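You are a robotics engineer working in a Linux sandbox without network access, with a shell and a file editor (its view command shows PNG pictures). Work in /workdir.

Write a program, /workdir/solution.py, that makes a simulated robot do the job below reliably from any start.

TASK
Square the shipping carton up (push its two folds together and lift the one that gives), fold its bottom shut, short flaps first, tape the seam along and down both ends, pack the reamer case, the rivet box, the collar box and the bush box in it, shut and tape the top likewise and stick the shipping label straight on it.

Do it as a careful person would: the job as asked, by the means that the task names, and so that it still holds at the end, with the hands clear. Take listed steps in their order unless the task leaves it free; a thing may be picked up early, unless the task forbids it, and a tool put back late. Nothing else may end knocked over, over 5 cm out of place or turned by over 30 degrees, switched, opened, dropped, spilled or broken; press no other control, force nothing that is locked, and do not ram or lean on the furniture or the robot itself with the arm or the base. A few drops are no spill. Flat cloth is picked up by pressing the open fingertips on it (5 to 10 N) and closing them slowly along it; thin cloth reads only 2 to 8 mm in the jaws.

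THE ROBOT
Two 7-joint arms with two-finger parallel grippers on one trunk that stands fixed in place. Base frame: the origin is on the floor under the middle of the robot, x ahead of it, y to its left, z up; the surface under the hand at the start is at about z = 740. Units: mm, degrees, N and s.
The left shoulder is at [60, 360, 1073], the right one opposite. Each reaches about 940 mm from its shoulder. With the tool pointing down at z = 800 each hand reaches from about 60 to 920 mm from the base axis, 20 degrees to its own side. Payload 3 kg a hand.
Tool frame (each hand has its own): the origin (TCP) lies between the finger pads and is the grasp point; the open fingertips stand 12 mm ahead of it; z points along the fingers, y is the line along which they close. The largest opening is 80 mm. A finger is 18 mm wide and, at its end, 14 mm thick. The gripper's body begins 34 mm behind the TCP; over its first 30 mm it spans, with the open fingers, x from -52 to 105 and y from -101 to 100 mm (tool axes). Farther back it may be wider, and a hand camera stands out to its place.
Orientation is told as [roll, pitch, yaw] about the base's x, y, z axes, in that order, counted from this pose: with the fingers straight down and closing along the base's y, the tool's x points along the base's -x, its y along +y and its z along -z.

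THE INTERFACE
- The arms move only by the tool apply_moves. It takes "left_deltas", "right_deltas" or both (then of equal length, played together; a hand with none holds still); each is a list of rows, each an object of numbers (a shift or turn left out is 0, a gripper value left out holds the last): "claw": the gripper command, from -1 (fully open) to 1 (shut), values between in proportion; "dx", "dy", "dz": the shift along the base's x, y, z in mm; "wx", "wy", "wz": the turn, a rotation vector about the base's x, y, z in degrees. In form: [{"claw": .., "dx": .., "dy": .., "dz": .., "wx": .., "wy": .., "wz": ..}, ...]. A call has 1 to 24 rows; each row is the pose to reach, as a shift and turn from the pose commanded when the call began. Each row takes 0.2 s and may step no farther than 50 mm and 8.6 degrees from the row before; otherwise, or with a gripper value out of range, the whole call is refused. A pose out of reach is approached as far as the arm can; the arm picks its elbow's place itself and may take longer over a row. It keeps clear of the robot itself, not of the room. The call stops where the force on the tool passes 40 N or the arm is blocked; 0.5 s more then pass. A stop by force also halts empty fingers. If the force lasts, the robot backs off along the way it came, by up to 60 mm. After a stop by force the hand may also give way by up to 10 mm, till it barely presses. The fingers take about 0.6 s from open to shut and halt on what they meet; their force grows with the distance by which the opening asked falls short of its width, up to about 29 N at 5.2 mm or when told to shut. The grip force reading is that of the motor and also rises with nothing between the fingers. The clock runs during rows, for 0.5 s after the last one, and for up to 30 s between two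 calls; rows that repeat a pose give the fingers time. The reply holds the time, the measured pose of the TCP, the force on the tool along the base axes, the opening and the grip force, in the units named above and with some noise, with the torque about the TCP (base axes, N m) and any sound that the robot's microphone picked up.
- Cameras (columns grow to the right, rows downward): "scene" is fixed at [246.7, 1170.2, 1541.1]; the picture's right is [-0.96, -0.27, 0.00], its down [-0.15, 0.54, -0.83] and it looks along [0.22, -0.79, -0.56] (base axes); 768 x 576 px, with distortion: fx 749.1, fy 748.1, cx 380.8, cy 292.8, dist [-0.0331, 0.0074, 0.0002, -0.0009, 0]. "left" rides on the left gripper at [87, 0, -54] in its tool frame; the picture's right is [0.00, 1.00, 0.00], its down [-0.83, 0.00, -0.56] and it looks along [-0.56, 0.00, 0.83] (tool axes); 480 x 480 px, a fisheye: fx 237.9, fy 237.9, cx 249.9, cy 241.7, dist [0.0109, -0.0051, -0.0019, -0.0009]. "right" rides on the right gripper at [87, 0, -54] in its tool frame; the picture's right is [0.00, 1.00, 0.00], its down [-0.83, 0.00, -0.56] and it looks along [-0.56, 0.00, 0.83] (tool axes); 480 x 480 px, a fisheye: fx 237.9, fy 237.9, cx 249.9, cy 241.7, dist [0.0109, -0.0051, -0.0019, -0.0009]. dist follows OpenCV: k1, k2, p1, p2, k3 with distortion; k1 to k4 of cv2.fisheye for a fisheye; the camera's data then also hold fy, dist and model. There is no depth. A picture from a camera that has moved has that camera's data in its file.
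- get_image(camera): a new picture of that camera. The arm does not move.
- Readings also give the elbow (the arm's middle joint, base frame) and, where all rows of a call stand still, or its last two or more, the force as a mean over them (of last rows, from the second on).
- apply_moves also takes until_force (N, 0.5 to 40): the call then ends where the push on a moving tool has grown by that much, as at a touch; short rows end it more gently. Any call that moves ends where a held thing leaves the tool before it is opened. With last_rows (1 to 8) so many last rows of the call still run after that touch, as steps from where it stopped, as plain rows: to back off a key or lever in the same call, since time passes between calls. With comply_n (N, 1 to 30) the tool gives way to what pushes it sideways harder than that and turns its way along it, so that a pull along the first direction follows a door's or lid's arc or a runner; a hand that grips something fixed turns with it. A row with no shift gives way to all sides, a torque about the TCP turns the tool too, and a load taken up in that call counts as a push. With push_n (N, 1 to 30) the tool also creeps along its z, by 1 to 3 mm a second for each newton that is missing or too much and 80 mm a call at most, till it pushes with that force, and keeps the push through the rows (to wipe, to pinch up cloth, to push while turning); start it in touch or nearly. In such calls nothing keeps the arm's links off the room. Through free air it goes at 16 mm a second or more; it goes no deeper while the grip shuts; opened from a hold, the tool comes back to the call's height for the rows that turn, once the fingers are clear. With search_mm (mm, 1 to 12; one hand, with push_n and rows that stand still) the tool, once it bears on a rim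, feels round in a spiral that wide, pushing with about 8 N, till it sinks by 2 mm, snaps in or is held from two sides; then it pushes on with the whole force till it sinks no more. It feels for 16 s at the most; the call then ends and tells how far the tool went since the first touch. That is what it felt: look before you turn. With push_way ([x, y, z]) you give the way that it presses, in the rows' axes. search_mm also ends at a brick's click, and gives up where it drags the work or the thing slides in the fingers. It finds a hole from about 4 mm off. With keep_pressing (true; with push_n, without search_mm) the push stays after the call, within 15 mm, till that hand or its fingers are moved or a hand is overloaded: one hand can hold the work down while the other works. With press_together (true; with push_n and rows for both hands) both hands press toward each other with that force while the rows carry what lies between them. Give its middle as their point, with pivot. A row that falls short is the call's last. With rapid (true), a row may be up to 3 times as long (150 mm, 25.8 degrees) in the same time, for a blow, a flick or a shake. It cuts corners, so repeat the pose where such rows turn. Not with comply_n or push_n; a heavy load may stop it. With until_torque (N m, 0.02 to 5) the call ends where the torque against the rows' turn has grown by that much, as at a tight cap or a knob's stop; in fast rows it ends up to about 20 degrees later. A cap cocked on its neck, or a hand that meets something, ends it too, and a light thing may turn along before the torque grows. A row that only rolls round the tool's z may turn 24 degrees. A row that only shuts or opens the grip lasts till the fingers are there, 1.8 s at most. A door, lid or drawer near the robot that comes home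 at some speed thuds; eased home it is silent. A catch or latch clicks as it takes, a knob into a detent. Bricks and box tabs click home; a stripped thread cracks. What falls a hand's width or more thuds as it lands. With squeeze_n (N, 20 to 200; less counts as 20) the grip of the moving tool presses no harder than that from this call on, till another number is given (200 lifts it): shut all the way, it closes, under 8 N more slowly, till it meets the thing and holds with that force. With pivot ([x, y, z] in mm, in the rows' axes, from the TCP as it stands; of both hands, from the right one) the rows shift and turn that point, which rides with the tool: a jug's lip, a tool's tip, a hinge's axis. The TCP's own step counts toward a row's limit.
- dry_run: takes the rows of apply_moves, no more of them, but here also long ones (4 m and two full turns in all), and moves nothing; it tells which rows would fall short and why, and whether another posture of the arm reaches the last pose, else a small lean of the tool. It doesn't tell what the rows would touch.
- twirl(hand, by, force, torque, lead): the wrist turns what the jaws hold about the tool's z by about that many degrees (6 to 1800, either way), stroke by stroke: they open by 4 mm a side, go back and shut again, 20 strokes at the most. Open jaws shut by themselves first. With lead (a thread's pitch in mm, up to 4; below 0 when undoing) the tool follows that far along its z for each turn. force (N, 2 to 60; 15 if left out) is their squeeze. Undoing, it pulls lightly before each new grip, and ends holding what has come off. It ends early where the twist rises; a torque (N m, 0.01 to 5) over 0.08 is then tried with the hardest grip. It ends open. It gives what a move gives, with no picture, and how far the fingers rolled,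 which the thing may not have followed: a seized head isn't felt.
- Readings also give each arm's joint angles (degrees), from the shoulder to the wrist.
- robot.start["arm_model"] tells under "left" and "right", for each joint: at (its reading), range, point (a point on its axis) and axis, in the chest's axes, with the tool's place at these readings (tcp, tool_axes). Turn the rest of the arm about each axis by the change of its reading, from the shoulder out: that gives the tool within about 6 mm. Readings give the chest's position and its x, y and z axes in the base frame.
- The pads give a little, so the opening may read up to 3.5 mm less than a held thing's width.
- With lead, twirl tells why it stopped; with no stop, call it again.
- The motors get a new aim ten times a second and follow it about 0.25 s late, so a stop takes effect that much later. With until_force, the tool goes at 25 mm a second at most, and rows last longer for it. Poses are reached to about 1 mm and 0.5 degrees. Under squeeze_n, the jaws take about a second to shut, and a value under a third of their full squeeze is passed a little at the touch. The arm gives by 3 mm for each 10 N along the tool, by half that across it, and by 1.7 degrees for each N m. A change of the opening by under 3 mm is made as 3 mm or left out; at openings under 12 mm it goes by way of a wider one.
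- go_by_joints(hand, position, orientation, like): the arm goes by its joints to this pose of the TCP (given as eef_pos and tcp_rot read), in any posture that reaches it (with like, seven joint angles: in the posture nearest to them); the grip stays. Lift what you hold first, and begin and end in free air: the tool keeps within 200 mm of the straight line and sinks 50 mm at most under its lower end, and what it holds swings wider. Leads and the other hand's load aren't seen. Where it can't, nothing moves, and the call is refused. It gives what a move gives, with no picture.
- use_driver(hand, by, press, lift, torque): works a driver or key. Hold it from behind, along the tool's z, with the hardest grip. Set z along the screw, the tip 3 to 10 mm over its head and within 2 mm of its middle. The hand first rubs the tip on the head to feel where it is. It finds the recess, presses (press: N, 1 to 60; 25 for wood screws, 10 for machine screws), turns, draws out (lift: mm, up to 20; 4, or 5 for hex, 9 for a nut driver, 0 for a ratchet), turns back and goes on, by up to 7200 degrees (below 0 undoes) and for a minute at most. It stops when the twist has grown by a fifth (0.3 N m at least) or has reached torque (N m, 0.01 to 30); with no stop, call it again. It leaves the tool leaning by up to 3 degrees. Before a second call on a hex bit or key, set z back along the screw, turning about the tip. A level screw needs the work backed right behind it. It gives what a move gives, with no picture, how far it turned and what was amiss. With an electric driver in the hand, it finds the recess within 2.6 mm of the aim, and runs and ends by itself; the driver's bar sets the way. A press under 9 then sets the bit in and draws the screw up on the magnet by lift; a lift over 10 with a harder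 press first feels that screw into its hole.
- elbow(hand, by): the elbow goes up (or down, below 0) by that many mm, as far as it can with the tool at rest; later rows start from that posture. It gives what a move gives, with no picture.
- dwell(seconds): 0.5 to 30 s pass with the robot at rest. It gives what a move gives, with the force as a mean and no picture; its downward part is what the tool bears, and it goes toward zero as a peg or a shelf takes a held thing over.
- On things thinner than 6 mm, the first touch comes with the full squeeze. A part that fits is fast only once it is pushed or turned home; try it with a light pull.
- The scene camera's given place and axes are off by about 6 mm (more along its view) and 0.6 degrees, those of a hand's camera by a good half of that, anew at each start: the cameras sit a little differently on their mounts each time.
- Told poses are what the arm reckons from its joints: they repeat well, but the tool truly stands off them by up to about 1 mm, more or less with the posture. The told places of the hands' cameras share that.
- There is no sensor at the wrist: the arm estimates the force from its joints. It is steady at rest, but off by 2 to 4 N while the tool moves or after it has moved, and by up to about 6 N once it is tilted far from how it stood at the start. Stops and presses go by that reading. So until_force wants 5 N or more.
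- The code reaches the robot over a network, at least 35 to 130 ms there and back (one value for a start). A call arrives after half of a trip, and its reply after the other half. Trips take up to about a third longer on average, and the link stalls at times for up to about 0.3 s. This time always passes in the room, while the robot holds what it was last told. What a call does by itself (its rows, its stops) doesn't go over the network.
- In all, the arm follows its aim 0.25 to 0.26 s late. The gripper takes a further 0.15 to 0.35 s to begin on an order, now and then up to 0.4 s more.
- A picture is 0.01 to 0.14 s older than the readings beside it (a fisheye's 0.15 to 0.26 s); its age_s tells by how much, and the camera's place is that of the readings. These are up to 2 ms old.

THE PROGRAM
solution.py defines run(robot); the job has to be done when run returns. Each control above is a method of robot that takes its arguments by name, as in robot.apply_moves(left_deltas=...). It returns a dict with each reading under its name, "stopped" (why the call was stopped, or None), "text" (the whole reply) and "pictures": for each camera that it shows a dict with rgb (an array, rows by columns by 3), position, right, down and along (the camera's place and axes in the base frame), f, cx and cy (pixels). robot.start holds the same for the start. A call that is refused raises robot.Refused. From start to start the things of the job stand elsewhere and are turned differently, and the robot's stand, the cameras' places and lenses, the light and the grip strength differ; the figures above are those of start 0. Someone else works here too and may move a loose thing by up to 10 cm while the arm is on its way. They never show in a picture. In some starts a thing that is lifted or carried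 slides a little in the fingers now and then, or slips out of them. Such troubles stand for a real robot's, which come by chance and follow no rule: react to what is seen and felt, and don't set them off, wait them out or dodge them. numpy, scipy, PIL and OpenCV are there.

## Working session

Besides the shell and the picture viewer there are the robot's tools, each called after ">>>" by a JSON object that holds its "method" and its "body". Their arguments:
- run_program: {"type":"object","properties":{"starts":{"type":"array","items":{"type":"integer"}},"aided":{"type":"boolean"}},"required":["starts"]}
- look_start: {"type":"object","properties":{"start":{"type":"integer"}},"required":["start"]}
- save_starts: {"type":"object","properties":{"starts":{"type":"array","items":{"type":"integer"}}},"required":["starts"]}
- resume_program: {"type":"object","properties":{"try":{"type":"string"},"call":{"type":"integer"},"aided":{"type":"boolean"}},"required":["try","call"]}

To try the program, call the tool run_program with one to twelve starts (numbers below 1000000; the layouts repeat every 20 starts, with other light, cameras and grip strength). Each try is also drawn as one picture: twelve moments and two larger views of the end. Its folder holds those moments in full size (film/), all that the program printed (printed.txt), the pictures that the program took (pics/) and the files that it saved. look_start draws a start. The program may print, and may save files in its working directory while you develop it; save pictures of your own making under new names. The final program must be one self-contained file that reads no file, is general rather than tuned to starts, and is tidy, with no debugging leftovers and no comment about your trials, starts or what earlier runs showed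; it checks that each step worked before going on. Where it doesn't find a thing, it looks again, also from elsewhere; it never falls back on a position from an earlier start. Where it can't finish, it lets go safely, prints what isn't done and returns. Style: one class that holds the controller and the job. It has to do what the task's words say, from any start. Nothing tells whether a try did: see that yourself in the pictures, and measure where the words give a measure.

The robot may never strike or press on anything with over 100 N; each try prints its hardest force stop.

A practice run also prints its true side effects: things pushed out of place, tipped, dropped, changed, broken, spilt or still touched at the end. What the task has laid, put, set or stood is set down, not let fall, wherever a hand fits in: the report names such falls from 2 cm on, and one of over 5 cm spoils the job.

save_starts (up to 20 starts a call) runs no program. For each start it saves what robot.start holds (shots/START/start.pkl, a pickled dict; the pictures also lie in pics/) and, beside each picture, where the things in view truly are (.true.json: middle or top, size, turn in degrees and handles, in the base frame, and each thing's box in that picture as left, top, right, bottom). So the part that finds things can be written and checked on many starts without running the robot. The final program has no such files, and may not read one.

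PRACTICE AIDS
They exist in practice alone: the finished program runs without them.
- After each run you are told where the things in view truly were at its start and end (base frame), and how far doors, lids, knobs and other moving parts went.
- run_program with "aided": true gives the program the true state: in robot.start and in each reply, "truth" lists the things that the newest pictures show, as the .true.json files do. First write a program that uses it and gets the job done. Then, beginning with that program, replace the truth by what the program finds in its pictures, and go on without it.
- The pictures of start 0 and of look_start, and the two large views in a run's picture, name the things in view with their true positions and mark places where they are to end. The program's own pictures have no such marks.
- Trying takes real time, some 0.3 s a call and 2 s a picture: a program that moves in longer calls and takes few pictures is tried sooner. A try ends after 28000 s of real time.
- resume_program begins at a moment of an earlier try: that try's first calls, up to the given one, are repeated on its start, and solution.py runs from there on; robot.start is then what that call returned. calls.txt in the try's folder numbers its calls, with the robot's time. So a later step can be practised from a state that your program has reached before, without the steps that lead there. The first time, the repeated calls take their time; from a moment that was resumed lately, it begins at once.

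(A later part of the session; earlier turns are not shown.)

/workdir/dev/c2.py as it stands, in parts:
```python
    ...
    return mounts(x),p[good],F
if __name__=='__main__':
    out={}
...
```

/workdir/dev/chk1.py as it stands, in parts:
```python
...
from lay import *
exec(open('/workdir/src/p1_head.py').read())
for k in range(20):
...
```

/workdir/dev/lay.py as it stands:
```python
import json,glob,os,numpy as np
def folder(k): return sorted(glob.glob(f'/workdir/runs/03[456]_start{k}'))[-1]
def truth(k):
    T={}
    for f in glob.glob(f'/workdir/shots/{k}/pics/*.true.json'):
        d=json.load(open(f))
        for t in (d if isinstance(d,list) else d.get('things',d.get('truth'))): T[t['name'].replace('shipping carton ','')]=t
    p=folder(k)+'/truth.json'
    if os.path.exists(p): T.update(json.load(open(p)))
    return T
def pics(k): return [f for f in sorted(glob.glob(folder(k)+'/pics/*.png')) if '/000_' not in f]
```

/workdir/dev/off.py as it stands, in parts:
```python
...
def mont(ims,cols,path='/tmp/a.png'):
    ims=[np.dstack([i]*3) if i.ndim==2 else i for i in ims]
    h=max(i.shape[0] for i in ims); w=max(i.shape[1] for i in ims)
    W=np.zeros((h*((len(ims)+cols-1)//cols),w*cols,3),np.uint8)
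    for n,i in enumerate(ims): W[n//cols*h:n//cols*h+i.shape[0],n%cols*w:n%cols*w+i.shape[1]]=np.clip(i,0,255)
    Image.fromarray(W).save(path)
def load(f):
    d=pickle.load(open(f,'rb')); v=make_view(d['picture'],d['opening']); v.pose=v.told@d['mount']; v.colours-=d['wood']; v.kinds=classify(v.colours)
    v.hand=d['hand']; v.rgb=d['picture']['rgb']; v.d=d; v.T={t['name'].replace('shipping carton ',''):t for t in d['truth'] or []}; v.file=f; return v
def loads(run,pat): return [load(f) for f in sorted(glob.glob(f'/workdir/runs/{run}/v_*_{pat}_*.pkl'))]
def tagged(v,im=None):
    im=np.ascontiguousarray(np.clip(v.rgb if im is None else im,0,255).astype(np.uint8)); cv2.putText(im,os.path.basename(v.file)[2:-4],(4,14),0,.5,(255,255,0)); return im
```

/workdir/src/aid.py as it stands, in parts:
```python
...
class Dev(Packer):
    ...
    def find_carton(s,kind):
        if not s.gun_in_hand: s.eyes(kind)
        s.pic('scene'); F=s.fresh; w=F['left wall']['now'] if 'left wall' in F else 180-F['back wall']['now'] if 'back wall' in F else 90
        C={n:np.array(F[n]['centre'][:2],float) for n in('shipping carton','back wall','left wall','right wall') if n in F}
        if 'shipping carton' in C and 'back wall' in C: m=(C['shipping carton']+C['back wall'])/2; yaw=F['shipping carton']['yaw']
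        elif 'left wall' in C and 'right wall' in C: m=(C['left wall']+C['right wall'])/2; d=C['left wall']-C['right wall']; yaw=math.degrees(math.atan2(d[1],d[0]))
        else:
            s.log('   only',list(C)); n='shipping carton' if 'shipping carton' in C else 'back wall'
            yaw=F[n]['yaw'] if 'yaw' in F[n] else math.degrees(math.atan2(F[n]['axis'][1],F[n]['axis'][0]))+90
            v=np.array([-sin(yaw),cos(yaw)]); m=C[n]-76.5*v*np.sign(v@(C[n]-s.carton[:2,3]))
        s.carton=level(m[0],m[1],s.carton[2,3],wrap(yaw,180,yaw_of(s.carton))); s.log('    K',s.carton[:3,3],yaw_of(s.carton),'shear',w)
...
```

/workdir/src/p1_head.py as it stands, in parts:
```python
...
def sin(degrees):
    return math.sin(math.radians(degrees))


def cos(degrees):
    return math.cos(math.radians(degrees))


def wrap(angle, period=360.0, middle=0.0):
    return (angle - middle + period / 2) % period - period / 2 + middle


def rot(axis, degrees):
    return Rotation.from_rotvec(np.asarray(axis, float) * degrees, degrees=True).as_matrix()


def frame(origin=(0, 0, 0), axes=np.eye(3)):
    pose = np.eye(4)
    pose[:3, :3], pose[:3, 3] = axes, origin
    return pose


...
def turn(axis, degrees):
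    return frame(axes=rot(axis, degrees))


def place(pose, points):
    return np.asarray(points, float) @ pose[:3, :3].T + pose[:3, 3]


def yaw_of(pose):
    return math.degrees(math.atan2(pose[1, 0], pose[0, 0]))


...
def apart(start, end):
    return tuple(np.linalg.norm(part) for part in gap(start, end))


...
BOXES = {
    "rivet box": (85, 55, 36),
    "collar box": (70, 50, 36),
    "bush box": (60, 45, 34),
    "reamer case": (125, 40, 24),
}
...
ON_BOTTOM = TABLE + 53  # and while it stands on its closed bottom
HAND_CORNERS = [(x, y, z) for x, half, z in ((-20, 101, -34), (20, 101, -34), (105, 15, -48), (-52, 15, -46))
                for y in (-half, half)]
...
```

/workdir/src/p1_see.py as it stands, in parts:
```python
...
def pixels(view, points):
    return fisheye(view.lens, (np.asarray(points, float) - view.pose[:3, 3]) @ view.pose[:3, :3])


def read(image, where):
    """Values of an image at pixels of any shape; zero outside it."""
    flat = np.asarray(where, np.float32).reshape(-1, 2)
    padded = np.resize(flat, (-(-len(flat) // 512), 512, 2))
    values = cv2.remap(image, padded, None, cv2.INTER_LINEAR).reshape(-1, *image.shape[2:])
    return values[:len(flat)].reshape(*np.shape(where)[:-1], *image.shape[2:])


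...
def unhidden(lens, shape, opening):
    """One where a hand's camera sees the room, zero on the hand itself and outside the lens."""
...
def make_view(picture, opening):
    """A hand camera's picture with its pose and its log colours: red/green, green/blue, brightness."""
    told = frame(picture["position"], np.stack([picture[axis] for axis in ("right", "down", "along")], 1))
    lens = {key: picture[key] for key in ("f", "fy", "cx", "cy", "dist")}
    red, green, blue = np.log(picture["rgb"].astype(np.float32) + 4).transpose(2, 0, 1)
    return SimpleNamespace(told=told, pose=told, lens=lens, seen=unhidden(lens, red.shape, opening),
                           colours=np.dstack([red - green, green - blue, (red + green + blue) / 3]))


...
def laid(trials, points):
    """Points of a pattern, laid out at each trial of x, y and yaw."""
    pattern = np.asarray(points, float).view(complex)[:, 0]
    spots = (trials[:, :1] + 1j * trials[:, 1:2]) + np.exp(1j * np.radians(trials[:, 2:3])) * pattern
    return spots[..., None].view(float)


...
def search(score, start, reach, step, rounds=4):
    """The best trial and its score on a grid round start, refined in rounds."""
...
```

View /tmp/a.png

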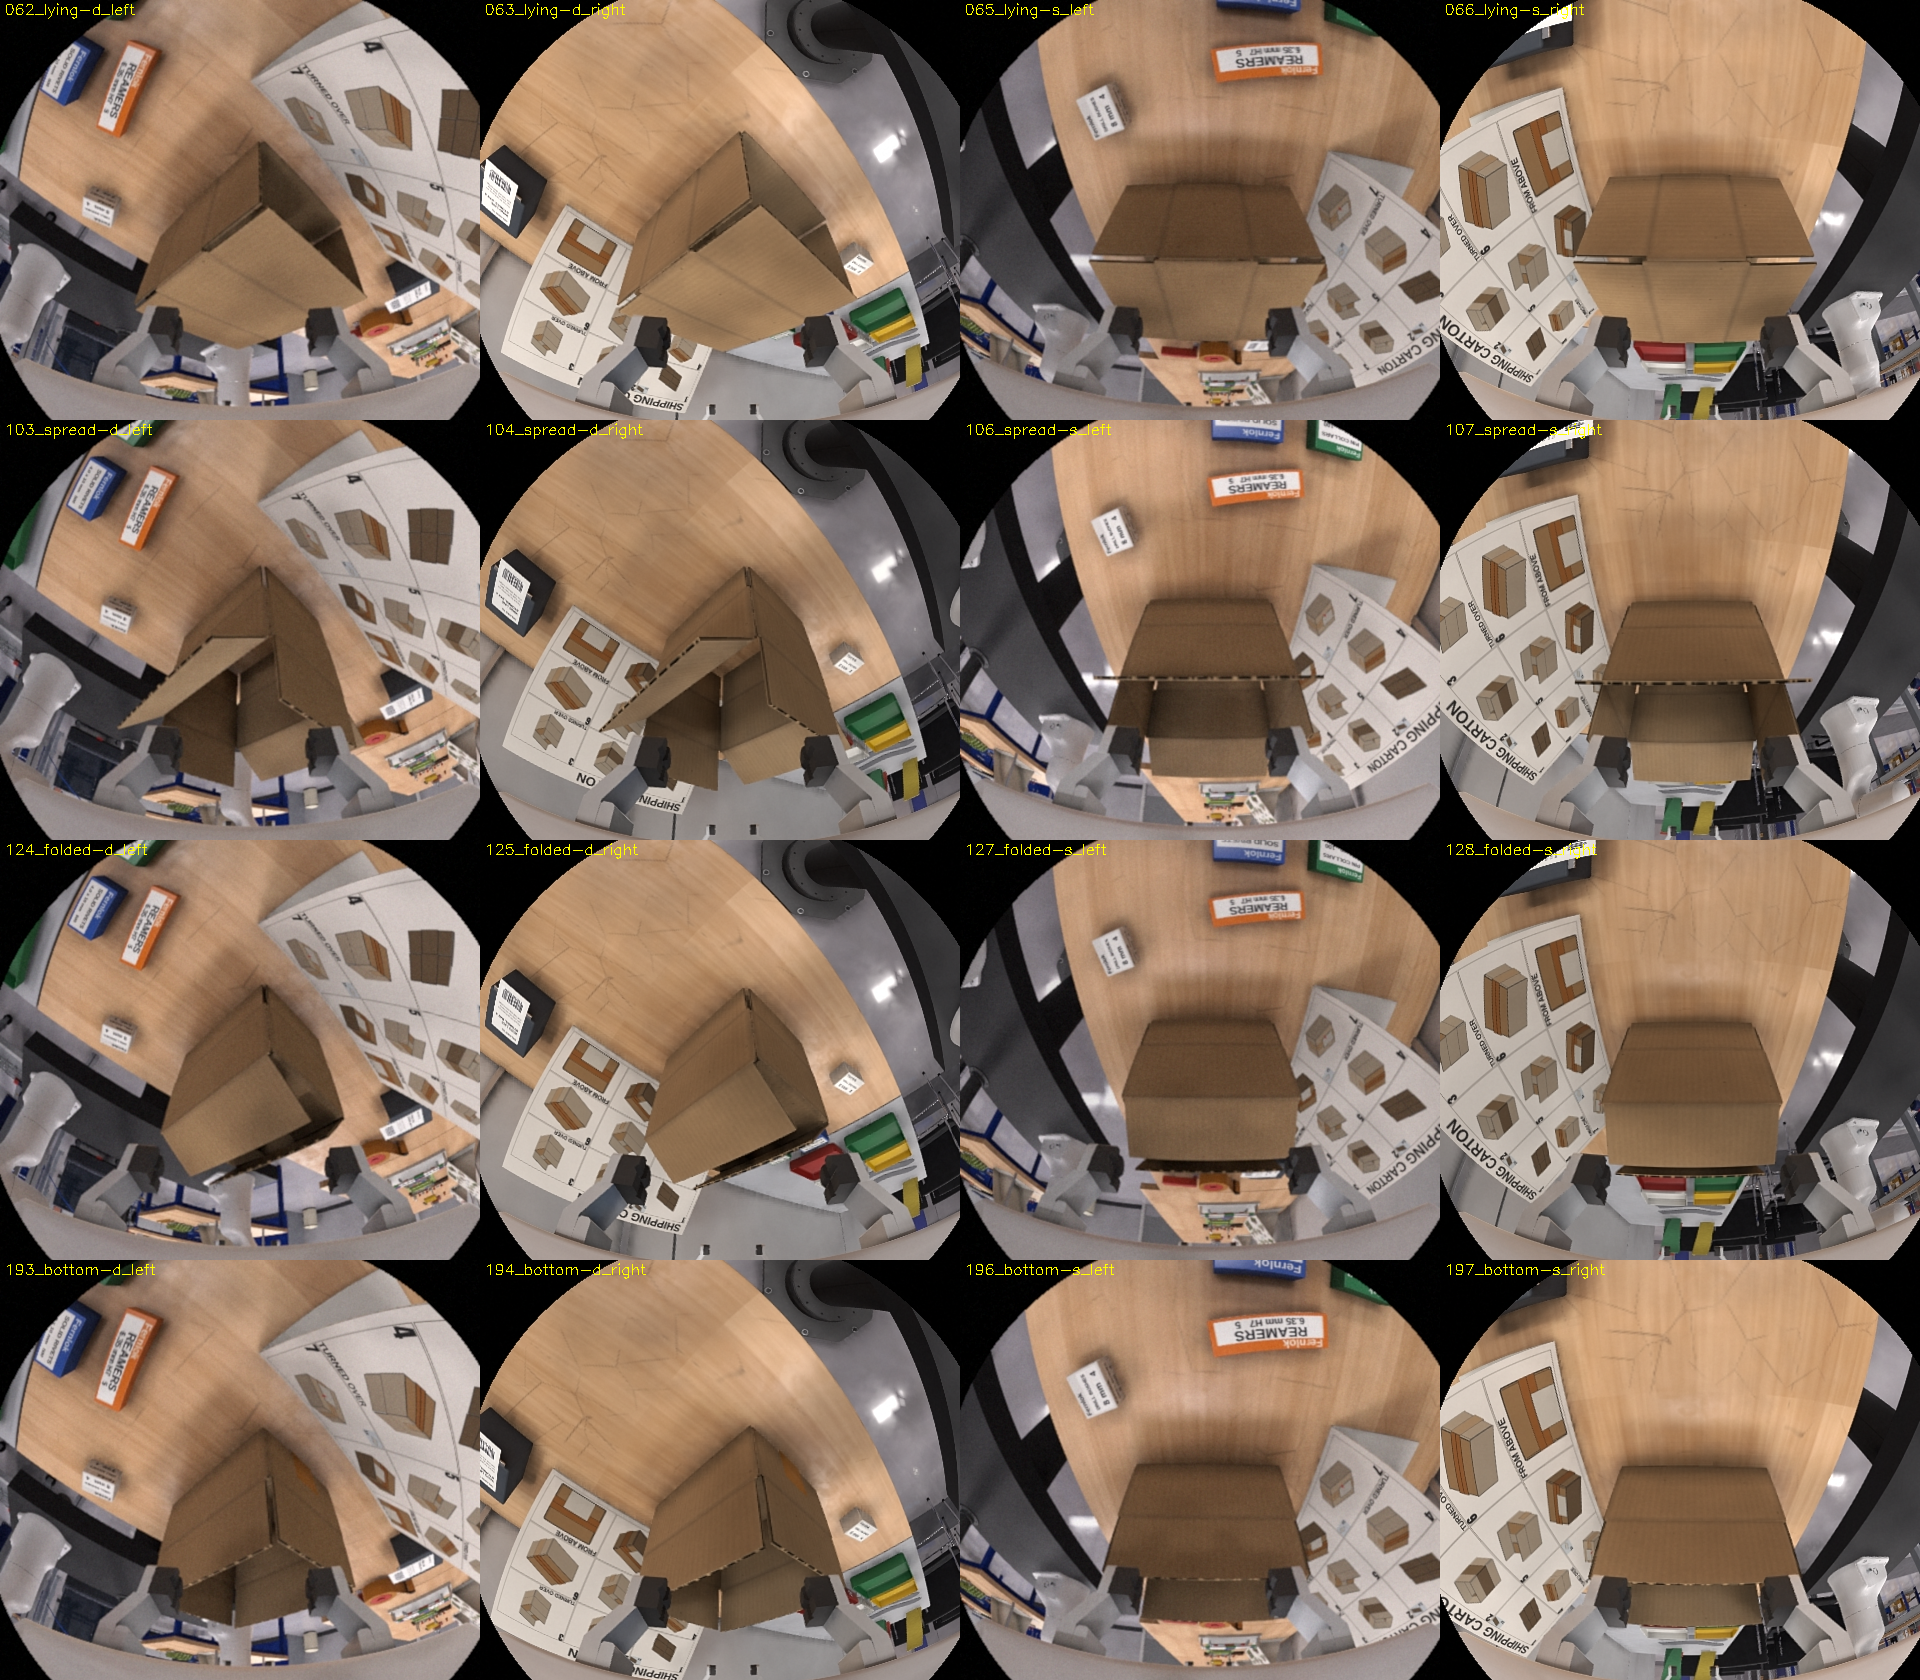

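```bash
cd /workdir/dev; python3 - <<'EOF'
from off import *
R='047_start24'
V=loads(R,'held')[2:]+loads(R,'packed')+loads(R,'gunheld')[:1]+loads(R,'labelheld')+loads(R,'laid')+loads(R,'pressed')+loads(R,'closed-d')+loads(R,'end-d')
mont([tagged(v)[:420] for v in V],4)
for f in sorted(glob.glob(f'/workdir/runs/{R}/v_*.pkl')):
    d=pickle.load(open(f,'rb'))
    if 190<d['n']<250: print(d['n'],[t['centre'][1] for t in d['truth'] if t['name']=='reamer case'],end=' ')
for v in loads(R,'packed'): print([(n,t['centre'],t['yaw'],t['tilt']) for n,t in v.T.items() if n in BOXES and t['centre'][1]<150])
EOF
```

```text
193 [317.0] 194 [317.0] 196 [317.0] 197 [317.0] 204 [317.0] 205 [317.0] 207 [317.0] 208 [317.0] 211 [317.0] 217 [317.0] 224 [] 228 [317.0] 234 [317.0] 241 [317.0] 244 [317.0] 246 [317.0] [('bush box', [538.0, 81.0, 762.0], 179.0, 3)]
[('collar box', [538.0, 23.0, 765.0], 179.0, 0), ('bush box', [538.0, 81.0, 762.0], 179.0, 3)]
[('reamer case', [547.0, 25.0, 795.0], 179.0, 0), ('collar box', [538.0, 23.0, 765.0], 179.0, 0), ('bush box', [538.0, 81.0, 762.0], 179.0, 3)]
[('reamer case', [547.0, 30.0, 795.0], 179.0, 0), ('rivet box', [542.0, 82.0, 796.0], 180.0, 0), ('collar box', [538.0, 28.0, 765.0], 180.0, 0), ('bush box', [538.0, 85.0, 761.0], 180.0, 0)]
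```

View /tmp/a.png

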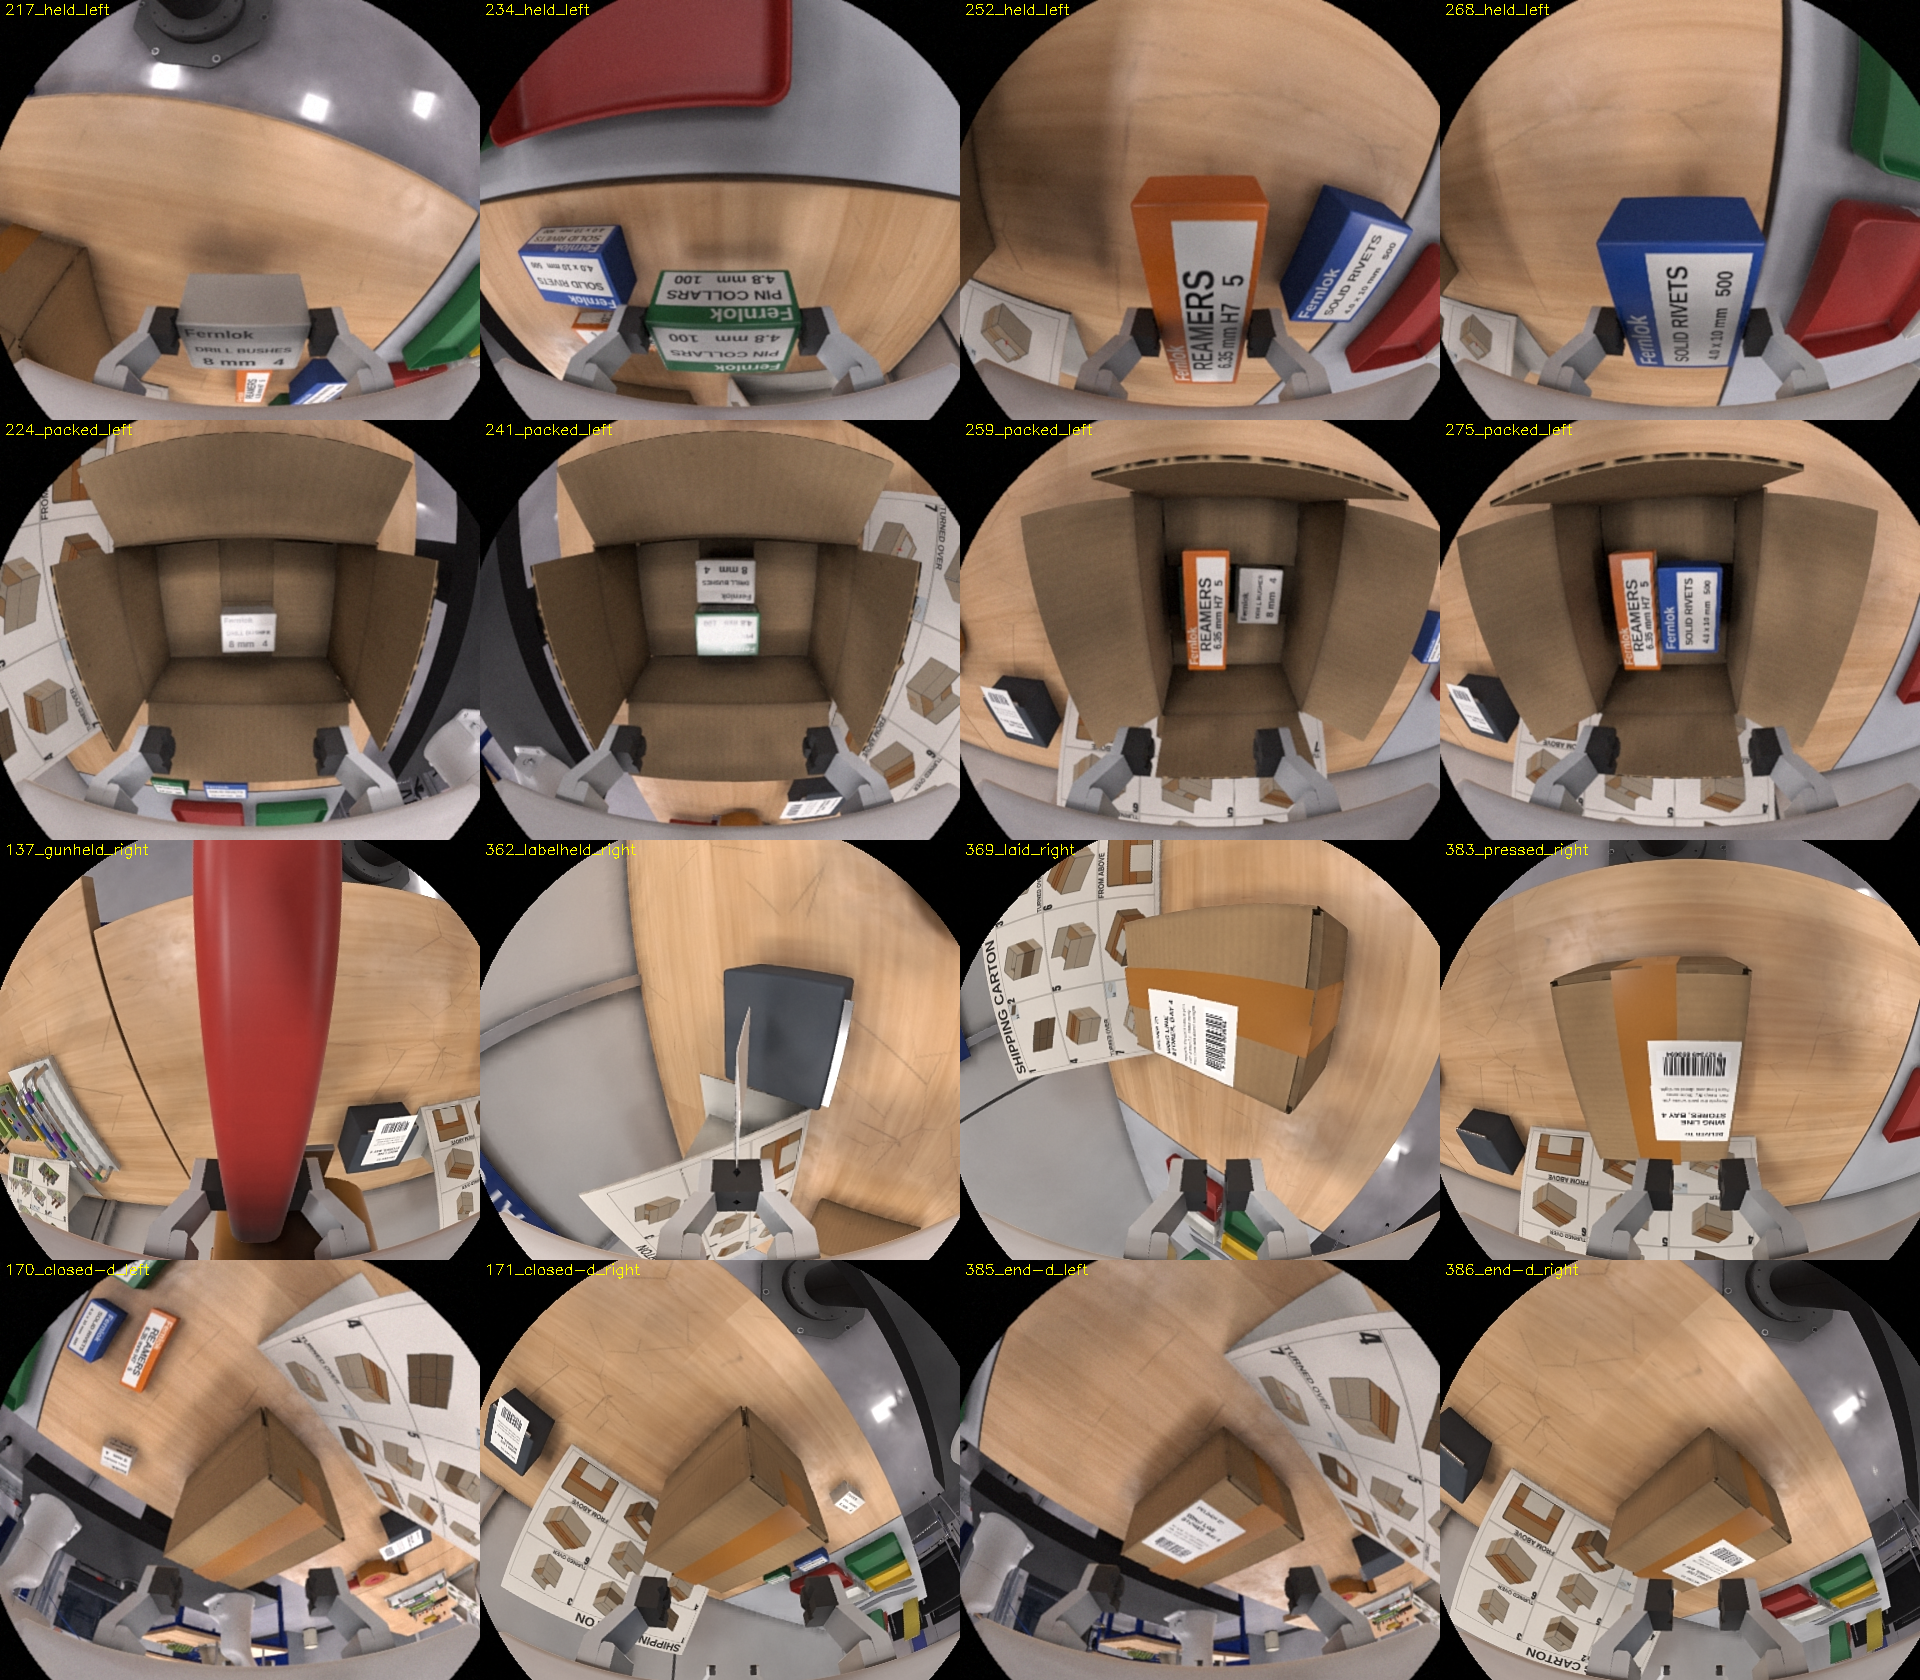

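```bash
cd /workdir/src; cat >> p1_see.py <<'EOF'


def carton_panels(foot, flaps, shear=0.0):
    """Corners of the four walls, down to foot, and of their upper flaps, folded in by the given angles."""
    walls, leaves = [], []
    for (outward, distance, half, hinge), angle in zip(WALLS, flaps):
        across, top = np.cross(Z, outward), distance * outward + hinge * Z
        low, tip = distance * outward + foot * Z, top + 75 * (cos(angle) * Z - sin(angle) * outward)
        walls.append([top - half * across, low - half * across, low + half * across, top + half * across])
        leaves.append([end + side * (half - 3) * across for end, side in ((top, -1), (tip, -1), (tip, 1), (top, 1))])
    panels = np.array(walls + leaves)
    panels[..., 0] += panels[..., 1] * sin(shear)
    return panels


def in_sight(camera, points, panels):
    """Which points no panel hides from a camera."""
    rays = points - camera
    hidden = np.zeros(len(points), bool)
    for first, second, _, last in panels:
        normal = np.cross(second - first, last - first)
        share = ((first - camera) @ normal) / (rays @ normal + 1e-9)
        within = (camera + share[:, None] * rays - first) @ np.linalg.pinv([second - first, last - first])
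        hidden |= ((np.abs(within - 0.5) < 0.5).all(1) & (share > 0)
                   & ((1 - share) * np.linalg.norm(rays, axis=1) > 9))
    return ~hidden


def edge_points(panels, spacing):
    """Points along the free edges of panels, and the direction of the edge at each."""
    points, ways = [], []
    for start, end in zip(panels[:, :3].reshape(-1, 3), panels[:, 1:].reshape(-1, 3)):
        length = np.linalg.norm(end - start)
        count = max(2, round(length / spacing))
        points.append(start + np.outer((np.arange(count) + 0.5) / count, end - start))
        ways.append(np.tile((end - start) / length, (count, 1)))
    return np.concatenate(points), np.concatenate(ways)


def slopes(view, blur):
    """Steps in colour and brightness across the columns and the rows of a view."""
    image = cv2.GaussianBlur(view.colours * np.float32((2, 2, 1)), (0, 0), blur) * (blur / 3.2)
    return [cv2.Sobel(image, cv2.CV_32F, *order) * view.seen[..., None] for order in ((1, 0), (0, 1))]


def edge_score(views, blur, panels, chosen, spacing=12):
    """Function that tells how well edges show in the views, for trials that shift and turn the panels."""
    points, ways = edge_points(panels[chosen], spacing)
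    middle, parts = panels[:4].mean((0, 1)), []
    for view in views:
        shown = in_sight(view.pose[:3, 3], points, panels) & (read(view.seen, pixels(view, points)) > 0.5)
        along = pixels(view, points[shown] + ways[shown]) - pixels(view, points[shown])
        if blur not in view.slopes:
            view.slopes[blur] = slopes(view, blur)
        parts.append((view, points[shown] - middle * (1, 1, 0), along / np.linalg.norm(along, axis=1, keepdims=True)))

    def score(trials):
        total = 0
        for view, spots, along in parts:
            level_part = laid(trials + (*middle[:2], 0), np.ascontiguousarray(spots[:, :2]))
            where = pixels(view, np.dstack([level_part, np.broadcast_to(spots[:, 2], level_part.shape[:2])]))
            right, down = (read(image, where) for image in view.slopes[blur])
            across = np.linalg.norm(right * along[:, 1:] - down * along[:, :1], axis=2)
            lengthwise = np.linalg.norm(right * along[:, :1] + down * along[:, 1:], axis=2)
            strength = np.maximum(across - lengthwise, 0)
            total = total + (strength / (strength + 0.2)).sum(1)
        return total / (sum(len(spots) for _, spots, _ in parts) + 10)

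    return score


def locate_carton(views, guess, foot, flaps, reach=110):
    """Pose, flap angles and shear of the squared carton, and how well its edges show."""
    pose, flaps, shear, still = guess, np.array(flaps, float), 0.0, np.zeros((1, 3))

    def score(blur, chosen=slice(None), spacing=12):
        return edge_score(views, blur, place(pose, carton_panels(foot, flaps, shear)), chosen, spacing)

    for blur, far, turned, step in ((3, reach, 4 + reach / 5, 7), (1.5, 8, 3, 2), (0.8, 3, 1.5, 1)):
        (x, y, yaw), fit = search(score(blur, spacing=8 * blur), (0, 0, 0), (far, far, turned), (step, step, step / 2), 3)
        pose = frame(pose[:3, 3] + (x, y, 0), rot(Z, yaw) @ pose[:3, :3])
        if blur < 1:
            break
        for index in range(4):
            options = flaps[index] + np.arange(-8, 9) * blur
            scores = [score(blur, [4 + index])(still)[0] for flaps[index] in options]
            flaps[index] = options[np.argmax(scores)]
        options = shear + np.arange(-4, 5) * blur / 1.5
        scores = []
        for shear in options:
            scores.append(score(blur)(still)[0])
        shear = options[np.argmax(scores)]
    return pose, flaps, shear, fit
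EOF
python3 - <<'EOF'
s=open('/workdir/src/p1_see.py').read()
s=s.replace("seen=unhidden(lens, red.shape, opening),\n","seen=unhidden(lens, red.shape, opening), slopes={},\n")
s=s.replace('''            scores = [score(blur, [4 + index])(still)[0] for flaps[index] in options]
''','''            scores = []
            for flaps[index] in options:
                scores.append(score(blur, [4 + index])(still)[0])
''')
open('/workdir/src/p1_see.py','w').write(s)
s=open('/workdir/src/p1_head.py').read()
s=s.replace("HAND_CORNERS =","WALLS = ((Y, 78, 108, 52), (-Y, 78, 108, 52), (X, 108, 78, 47), (-X, 108, 78, 47))  # side, distance, half width, top\nHAND_CORNERS =")
open('/workdir/src/p1_head.py','w').write(s)
EOF
cd ../dev; cat > c8.py <<'EOF'
from off import *
ST={'lying':(-126,(0,0,0,0)),'open':(-126,(0,0,0,0)),'spread':(-126,(-49,-49,0,0)),'folded':(-126,(48,48,85,85)),'closed':(-126,(90,90,90,90)),
 'bottom':(-53,(0,0,0,0)),'bspread':(-53,(-49,-49,0,0)),'full':(-53,(-49,-49,0,0)),'bfolded':(-53,(48,48,85,85)),'bclosed':(-53,(90,)*4),'end':(-53,(90,)*4)}
def true_mid(V):
    T={}; [T.update(v.T) for v in V]
    for a,b,d in (('shipping carton','back wall',90),('left wall','right wall',0)):
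        if a in T and b in T:
            p,q=np.array(T[a]['centre']),np.array(T[b]['centre']); return (p+q)/2,T['shipping carton']['yaw'] if 'shipping carton' in T else np.nan,T
    return np.full(3,np.nan),np.nan,T
def draw(v,P):
    im=v.rgb.copy(); pts,_=edge_points(P,4); ok=in_sight(v.pose[:3,3],pts,P)
    for x,y in np.round(pixels(v,pts[ok])).astype(int):
        if 0<=x<480 and 0<=y<480: im[y,x]=(0,255,255)
    return tagged(v,im)[:420]
if __name__=='__main__':
  rng=np.random.default_rng(0); ims=[]
  for R in sys.argv[1:]:
    for tag,(foot,flaps) in ST.items():
      for kind in 'ds':
        A=loads(R,f'{tag}-{kind}')
        for V in [A[i:i+2] for i in range(0,len(A),2)]:
            g=V[0].d['carton']; g=g@turn(X,90) if tag=='lying' else g
            t=time.time(); pose,fl,sh,fit=locate_carton(V,g,foot,flaps); t=time.time()-t; m,yaw,T=true_mid(V)
            s=f"{tag:8}{kind} err {(pose[:2,3]-m[:2]).round(1)} {wrap(yaw_of(pose)-yaw,180):+.1f} sh {sh:.0f} fl {fl.round().astype(int)} fit {fit:.2f} {t:.1f}s |"
            for _ in range(2):
                d=rng.uniform(-90,90,2); g2=frame(g[:3,3]+(*d,0),rot(Z,rng.uniform(-15,15))@g[:3,:3]); p2,_,_,f2=locate_carton(V,g2,foot,flaps); s+=f' {apart(p2,pose)[0]:.0f}/{f2:.2f}'
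            print(s,'| true',[round(t['now']) for n,t in T.items() if 'now' in t and ('wall' in n and 'back' in n or 'flap' in n and ('top' in n)==(foot>-60) and tag!='lying')],flush=True)
            if kind=='d': ims+=[draw(v,place(pose,carton_panels(foot,fl,sh))) for v in V]
  mont(ims[:16],4)
EOF
python3 c8.py 047_start24
```

```text
Traceback (most recent call last):
  File "/workdir/dev/c8.py", line 23, in <module>
    t=time.time(); pose,fl,sh,fit=locate_carton(V,g,foot,flaps); t=time.time()-t; m,yaw,T=true_mid(V)
                                  ~~~~~~~~~~~~~^^^^^^^^^^^^^^^^
  File "sol", line 483, in locate_carton
  File "sol", line 457, in score
  File "sol", line 457, in <genexpr>
  File "sol", line 141, in read
cv2.error: OpenCV(4.12.0) /io/opencv/modules/imgproc/src/imgwarp.cpp:1703: error: (-215:Assertion failed) !_map1.empty() in function 'remap'
```

```bash
cd /workdir/dev; sed -i 's|(-(-len(flat) // 512), 512, 2)|(len(flat) // 512 + 1, 512, 2)|' ../src/p1_see.py; python3 c8.py 047_start24
```

```text
lying   d err [-0.9  2.9] +0.8 sh -2 fl [-2 -6  0  0] fit 0.41 1.0s | 0/0.40 2/0.43 | true [88]
lying   s err [-1.9  2.3] +1.5 sh -2 fl [ 0 -6  0 -2] fit 0.42 0.7s | 1/0.43 5/0.34 | true [88]
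open    d err [-0.8  1. ] +0.2 sh 0 fl [0 3 0 2] fit 0.46 0.8s | 0/0.48 1/0.47 | true [0, 0, 0, 0, 91]
open    d err [-0.6  1.8] +1.1 sh 0 fl [4 0 3 4] fit 0.43 0.9s | 0/0.43 0/0.43 | true [0, 0, 0, 0, 91]
open    s err [-0.3  2.1] +0.3 sh 0 fl [ 0  0 -2  0] fit 0.49 0.6s | 0/0.49 0/0.48 | true [0, 0, 0, 0, 91]
open    s err [-0.9  1.5] -0.5 sh 0 fl [ 0 -2  2  0] fit 0.49 0.6s | 0/0.49 0/0.49 | true [0, 0, 91, 0, 0]
spread  d err [-0.6  1.4] -1.0 sh 0 fl [-49 -52   0   0] fit 0.43 1.0s | 1/0.44 0/0.43 | true [0, 0, -50, -50, 91]
spread  s err [-0.9  1.5] -0.1 sh 0 fl [-50 -52   2   2] fit 0.44 0.7s | 1/0.43 1/0.43 | true [-50, -50, 91, 0, 0]
folded  d err [-0.9  1. ] +0.3 sh 2 fl [51 50 88 88] fit 0.46 0.9s | 0/0.44 0/0.44 | true [52, 50, 88, 88, 91]
folded  s err [-1.2  1.2] -0.5 sh 0 fl [51 50 84 84] fit 0.46 0.7s | 0/0.46 0/0.45 | true [52, 50, 91, 88, 88]
closed  d err [0.5 1.9] +0.8 sh 0 fl [78 75 84 86] fit 0.33 0.9s | 0/0.33 0/0.33 | true [90, 90, 90, 90, 91]
closed  s err [-0.5  1.6] -0.7 sh 0 fl [80 80 86 86] fit 0.40 0.7s | 0/0.41 0/0.40 | true [90, 90, 91, 90, 90]
bottom  d err [0.  0.8] +0.8 sh 0 fl [ 0  2 -2 -3] fit 0.45 0.8s | 1/0.46 1/0.46 | true [0, 1, 0, 1, 91]
bottom  s err [-0.5  1.1] +0.8 sh 0 fl [-2  2  6  2] fit 0.47 0.6s | 0/0.51 1/0.43 | true [1, 1, 91, 0, 0]
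bspread d err [-1.6  1.1] +0.0 sh 0 fl [-49 -50  -2   0] fit 0.46 0.8s | 1/0.44 0/0.42 | true [0, 0, -49, -49, 91]
bspread s err [-0.7  1.5] +1.1 sh 0 fl [-49 -50  18   2] fit 0.44 0.7s | 0/0.44 0/0.45 | true [-49, -49, 91, 0, 0]
full    d err [-1.3  0.5] +0.0 sh -1 fl [-49 -50  -3   2] fit 0.43 0.8s | 1/0.40 0/0.42 | true [0, 0, -49, -49, 91]
full    s err [-0.4  1.7] +1.3 sh 0 fl [-49 -49  18   0] fit 0.44 0.8s | 1/0.44 0/0.44 | true [-49, -49, 91, 0, 0]
bfolded d err [-0.4  0.8] +1.3 sh 0 fl [51 50 88 88] fit 0.46 0.8s | 0/0.46 1/0.46 | true [51, 50, 88, 88, 91]
bfolded s err [0.2 1.6] +0.5 sh 0 fl [52 51 82 82] fit 0.46 0.7s | 1/0.48 1/0.48 | true [50, 51, 91, 88, 88]
bclosed d err [-0.6  1.5] +0.6 sh 0 fl [78 76 86 57] fit 0.35 0.8s | 0/0.35 0/0.35 | true [90, 90, 90, 90, 91]
bclosed s err [-0.8  1.4] -0.2 sh -1 fl [80 81 90 90] fit 0.42 0.8s | 0/0.41 0/0.42 | true [90, 90, 91, 90, 90]
end     d err [-2.2  0.3] +0.2 sh 0 fl [90 90 81 58] fit 0.38 0.9s | 0/0.38 0/0.40 | true [90, 90, 90, 90, 91]
end     s err [-0.9  1.8] -0.1 sh -1 fl [86 87 90 90] fit 0.44 0.8s | 0/0.43 0/0.44 | true [90, 90, 91, 90, 90]
```

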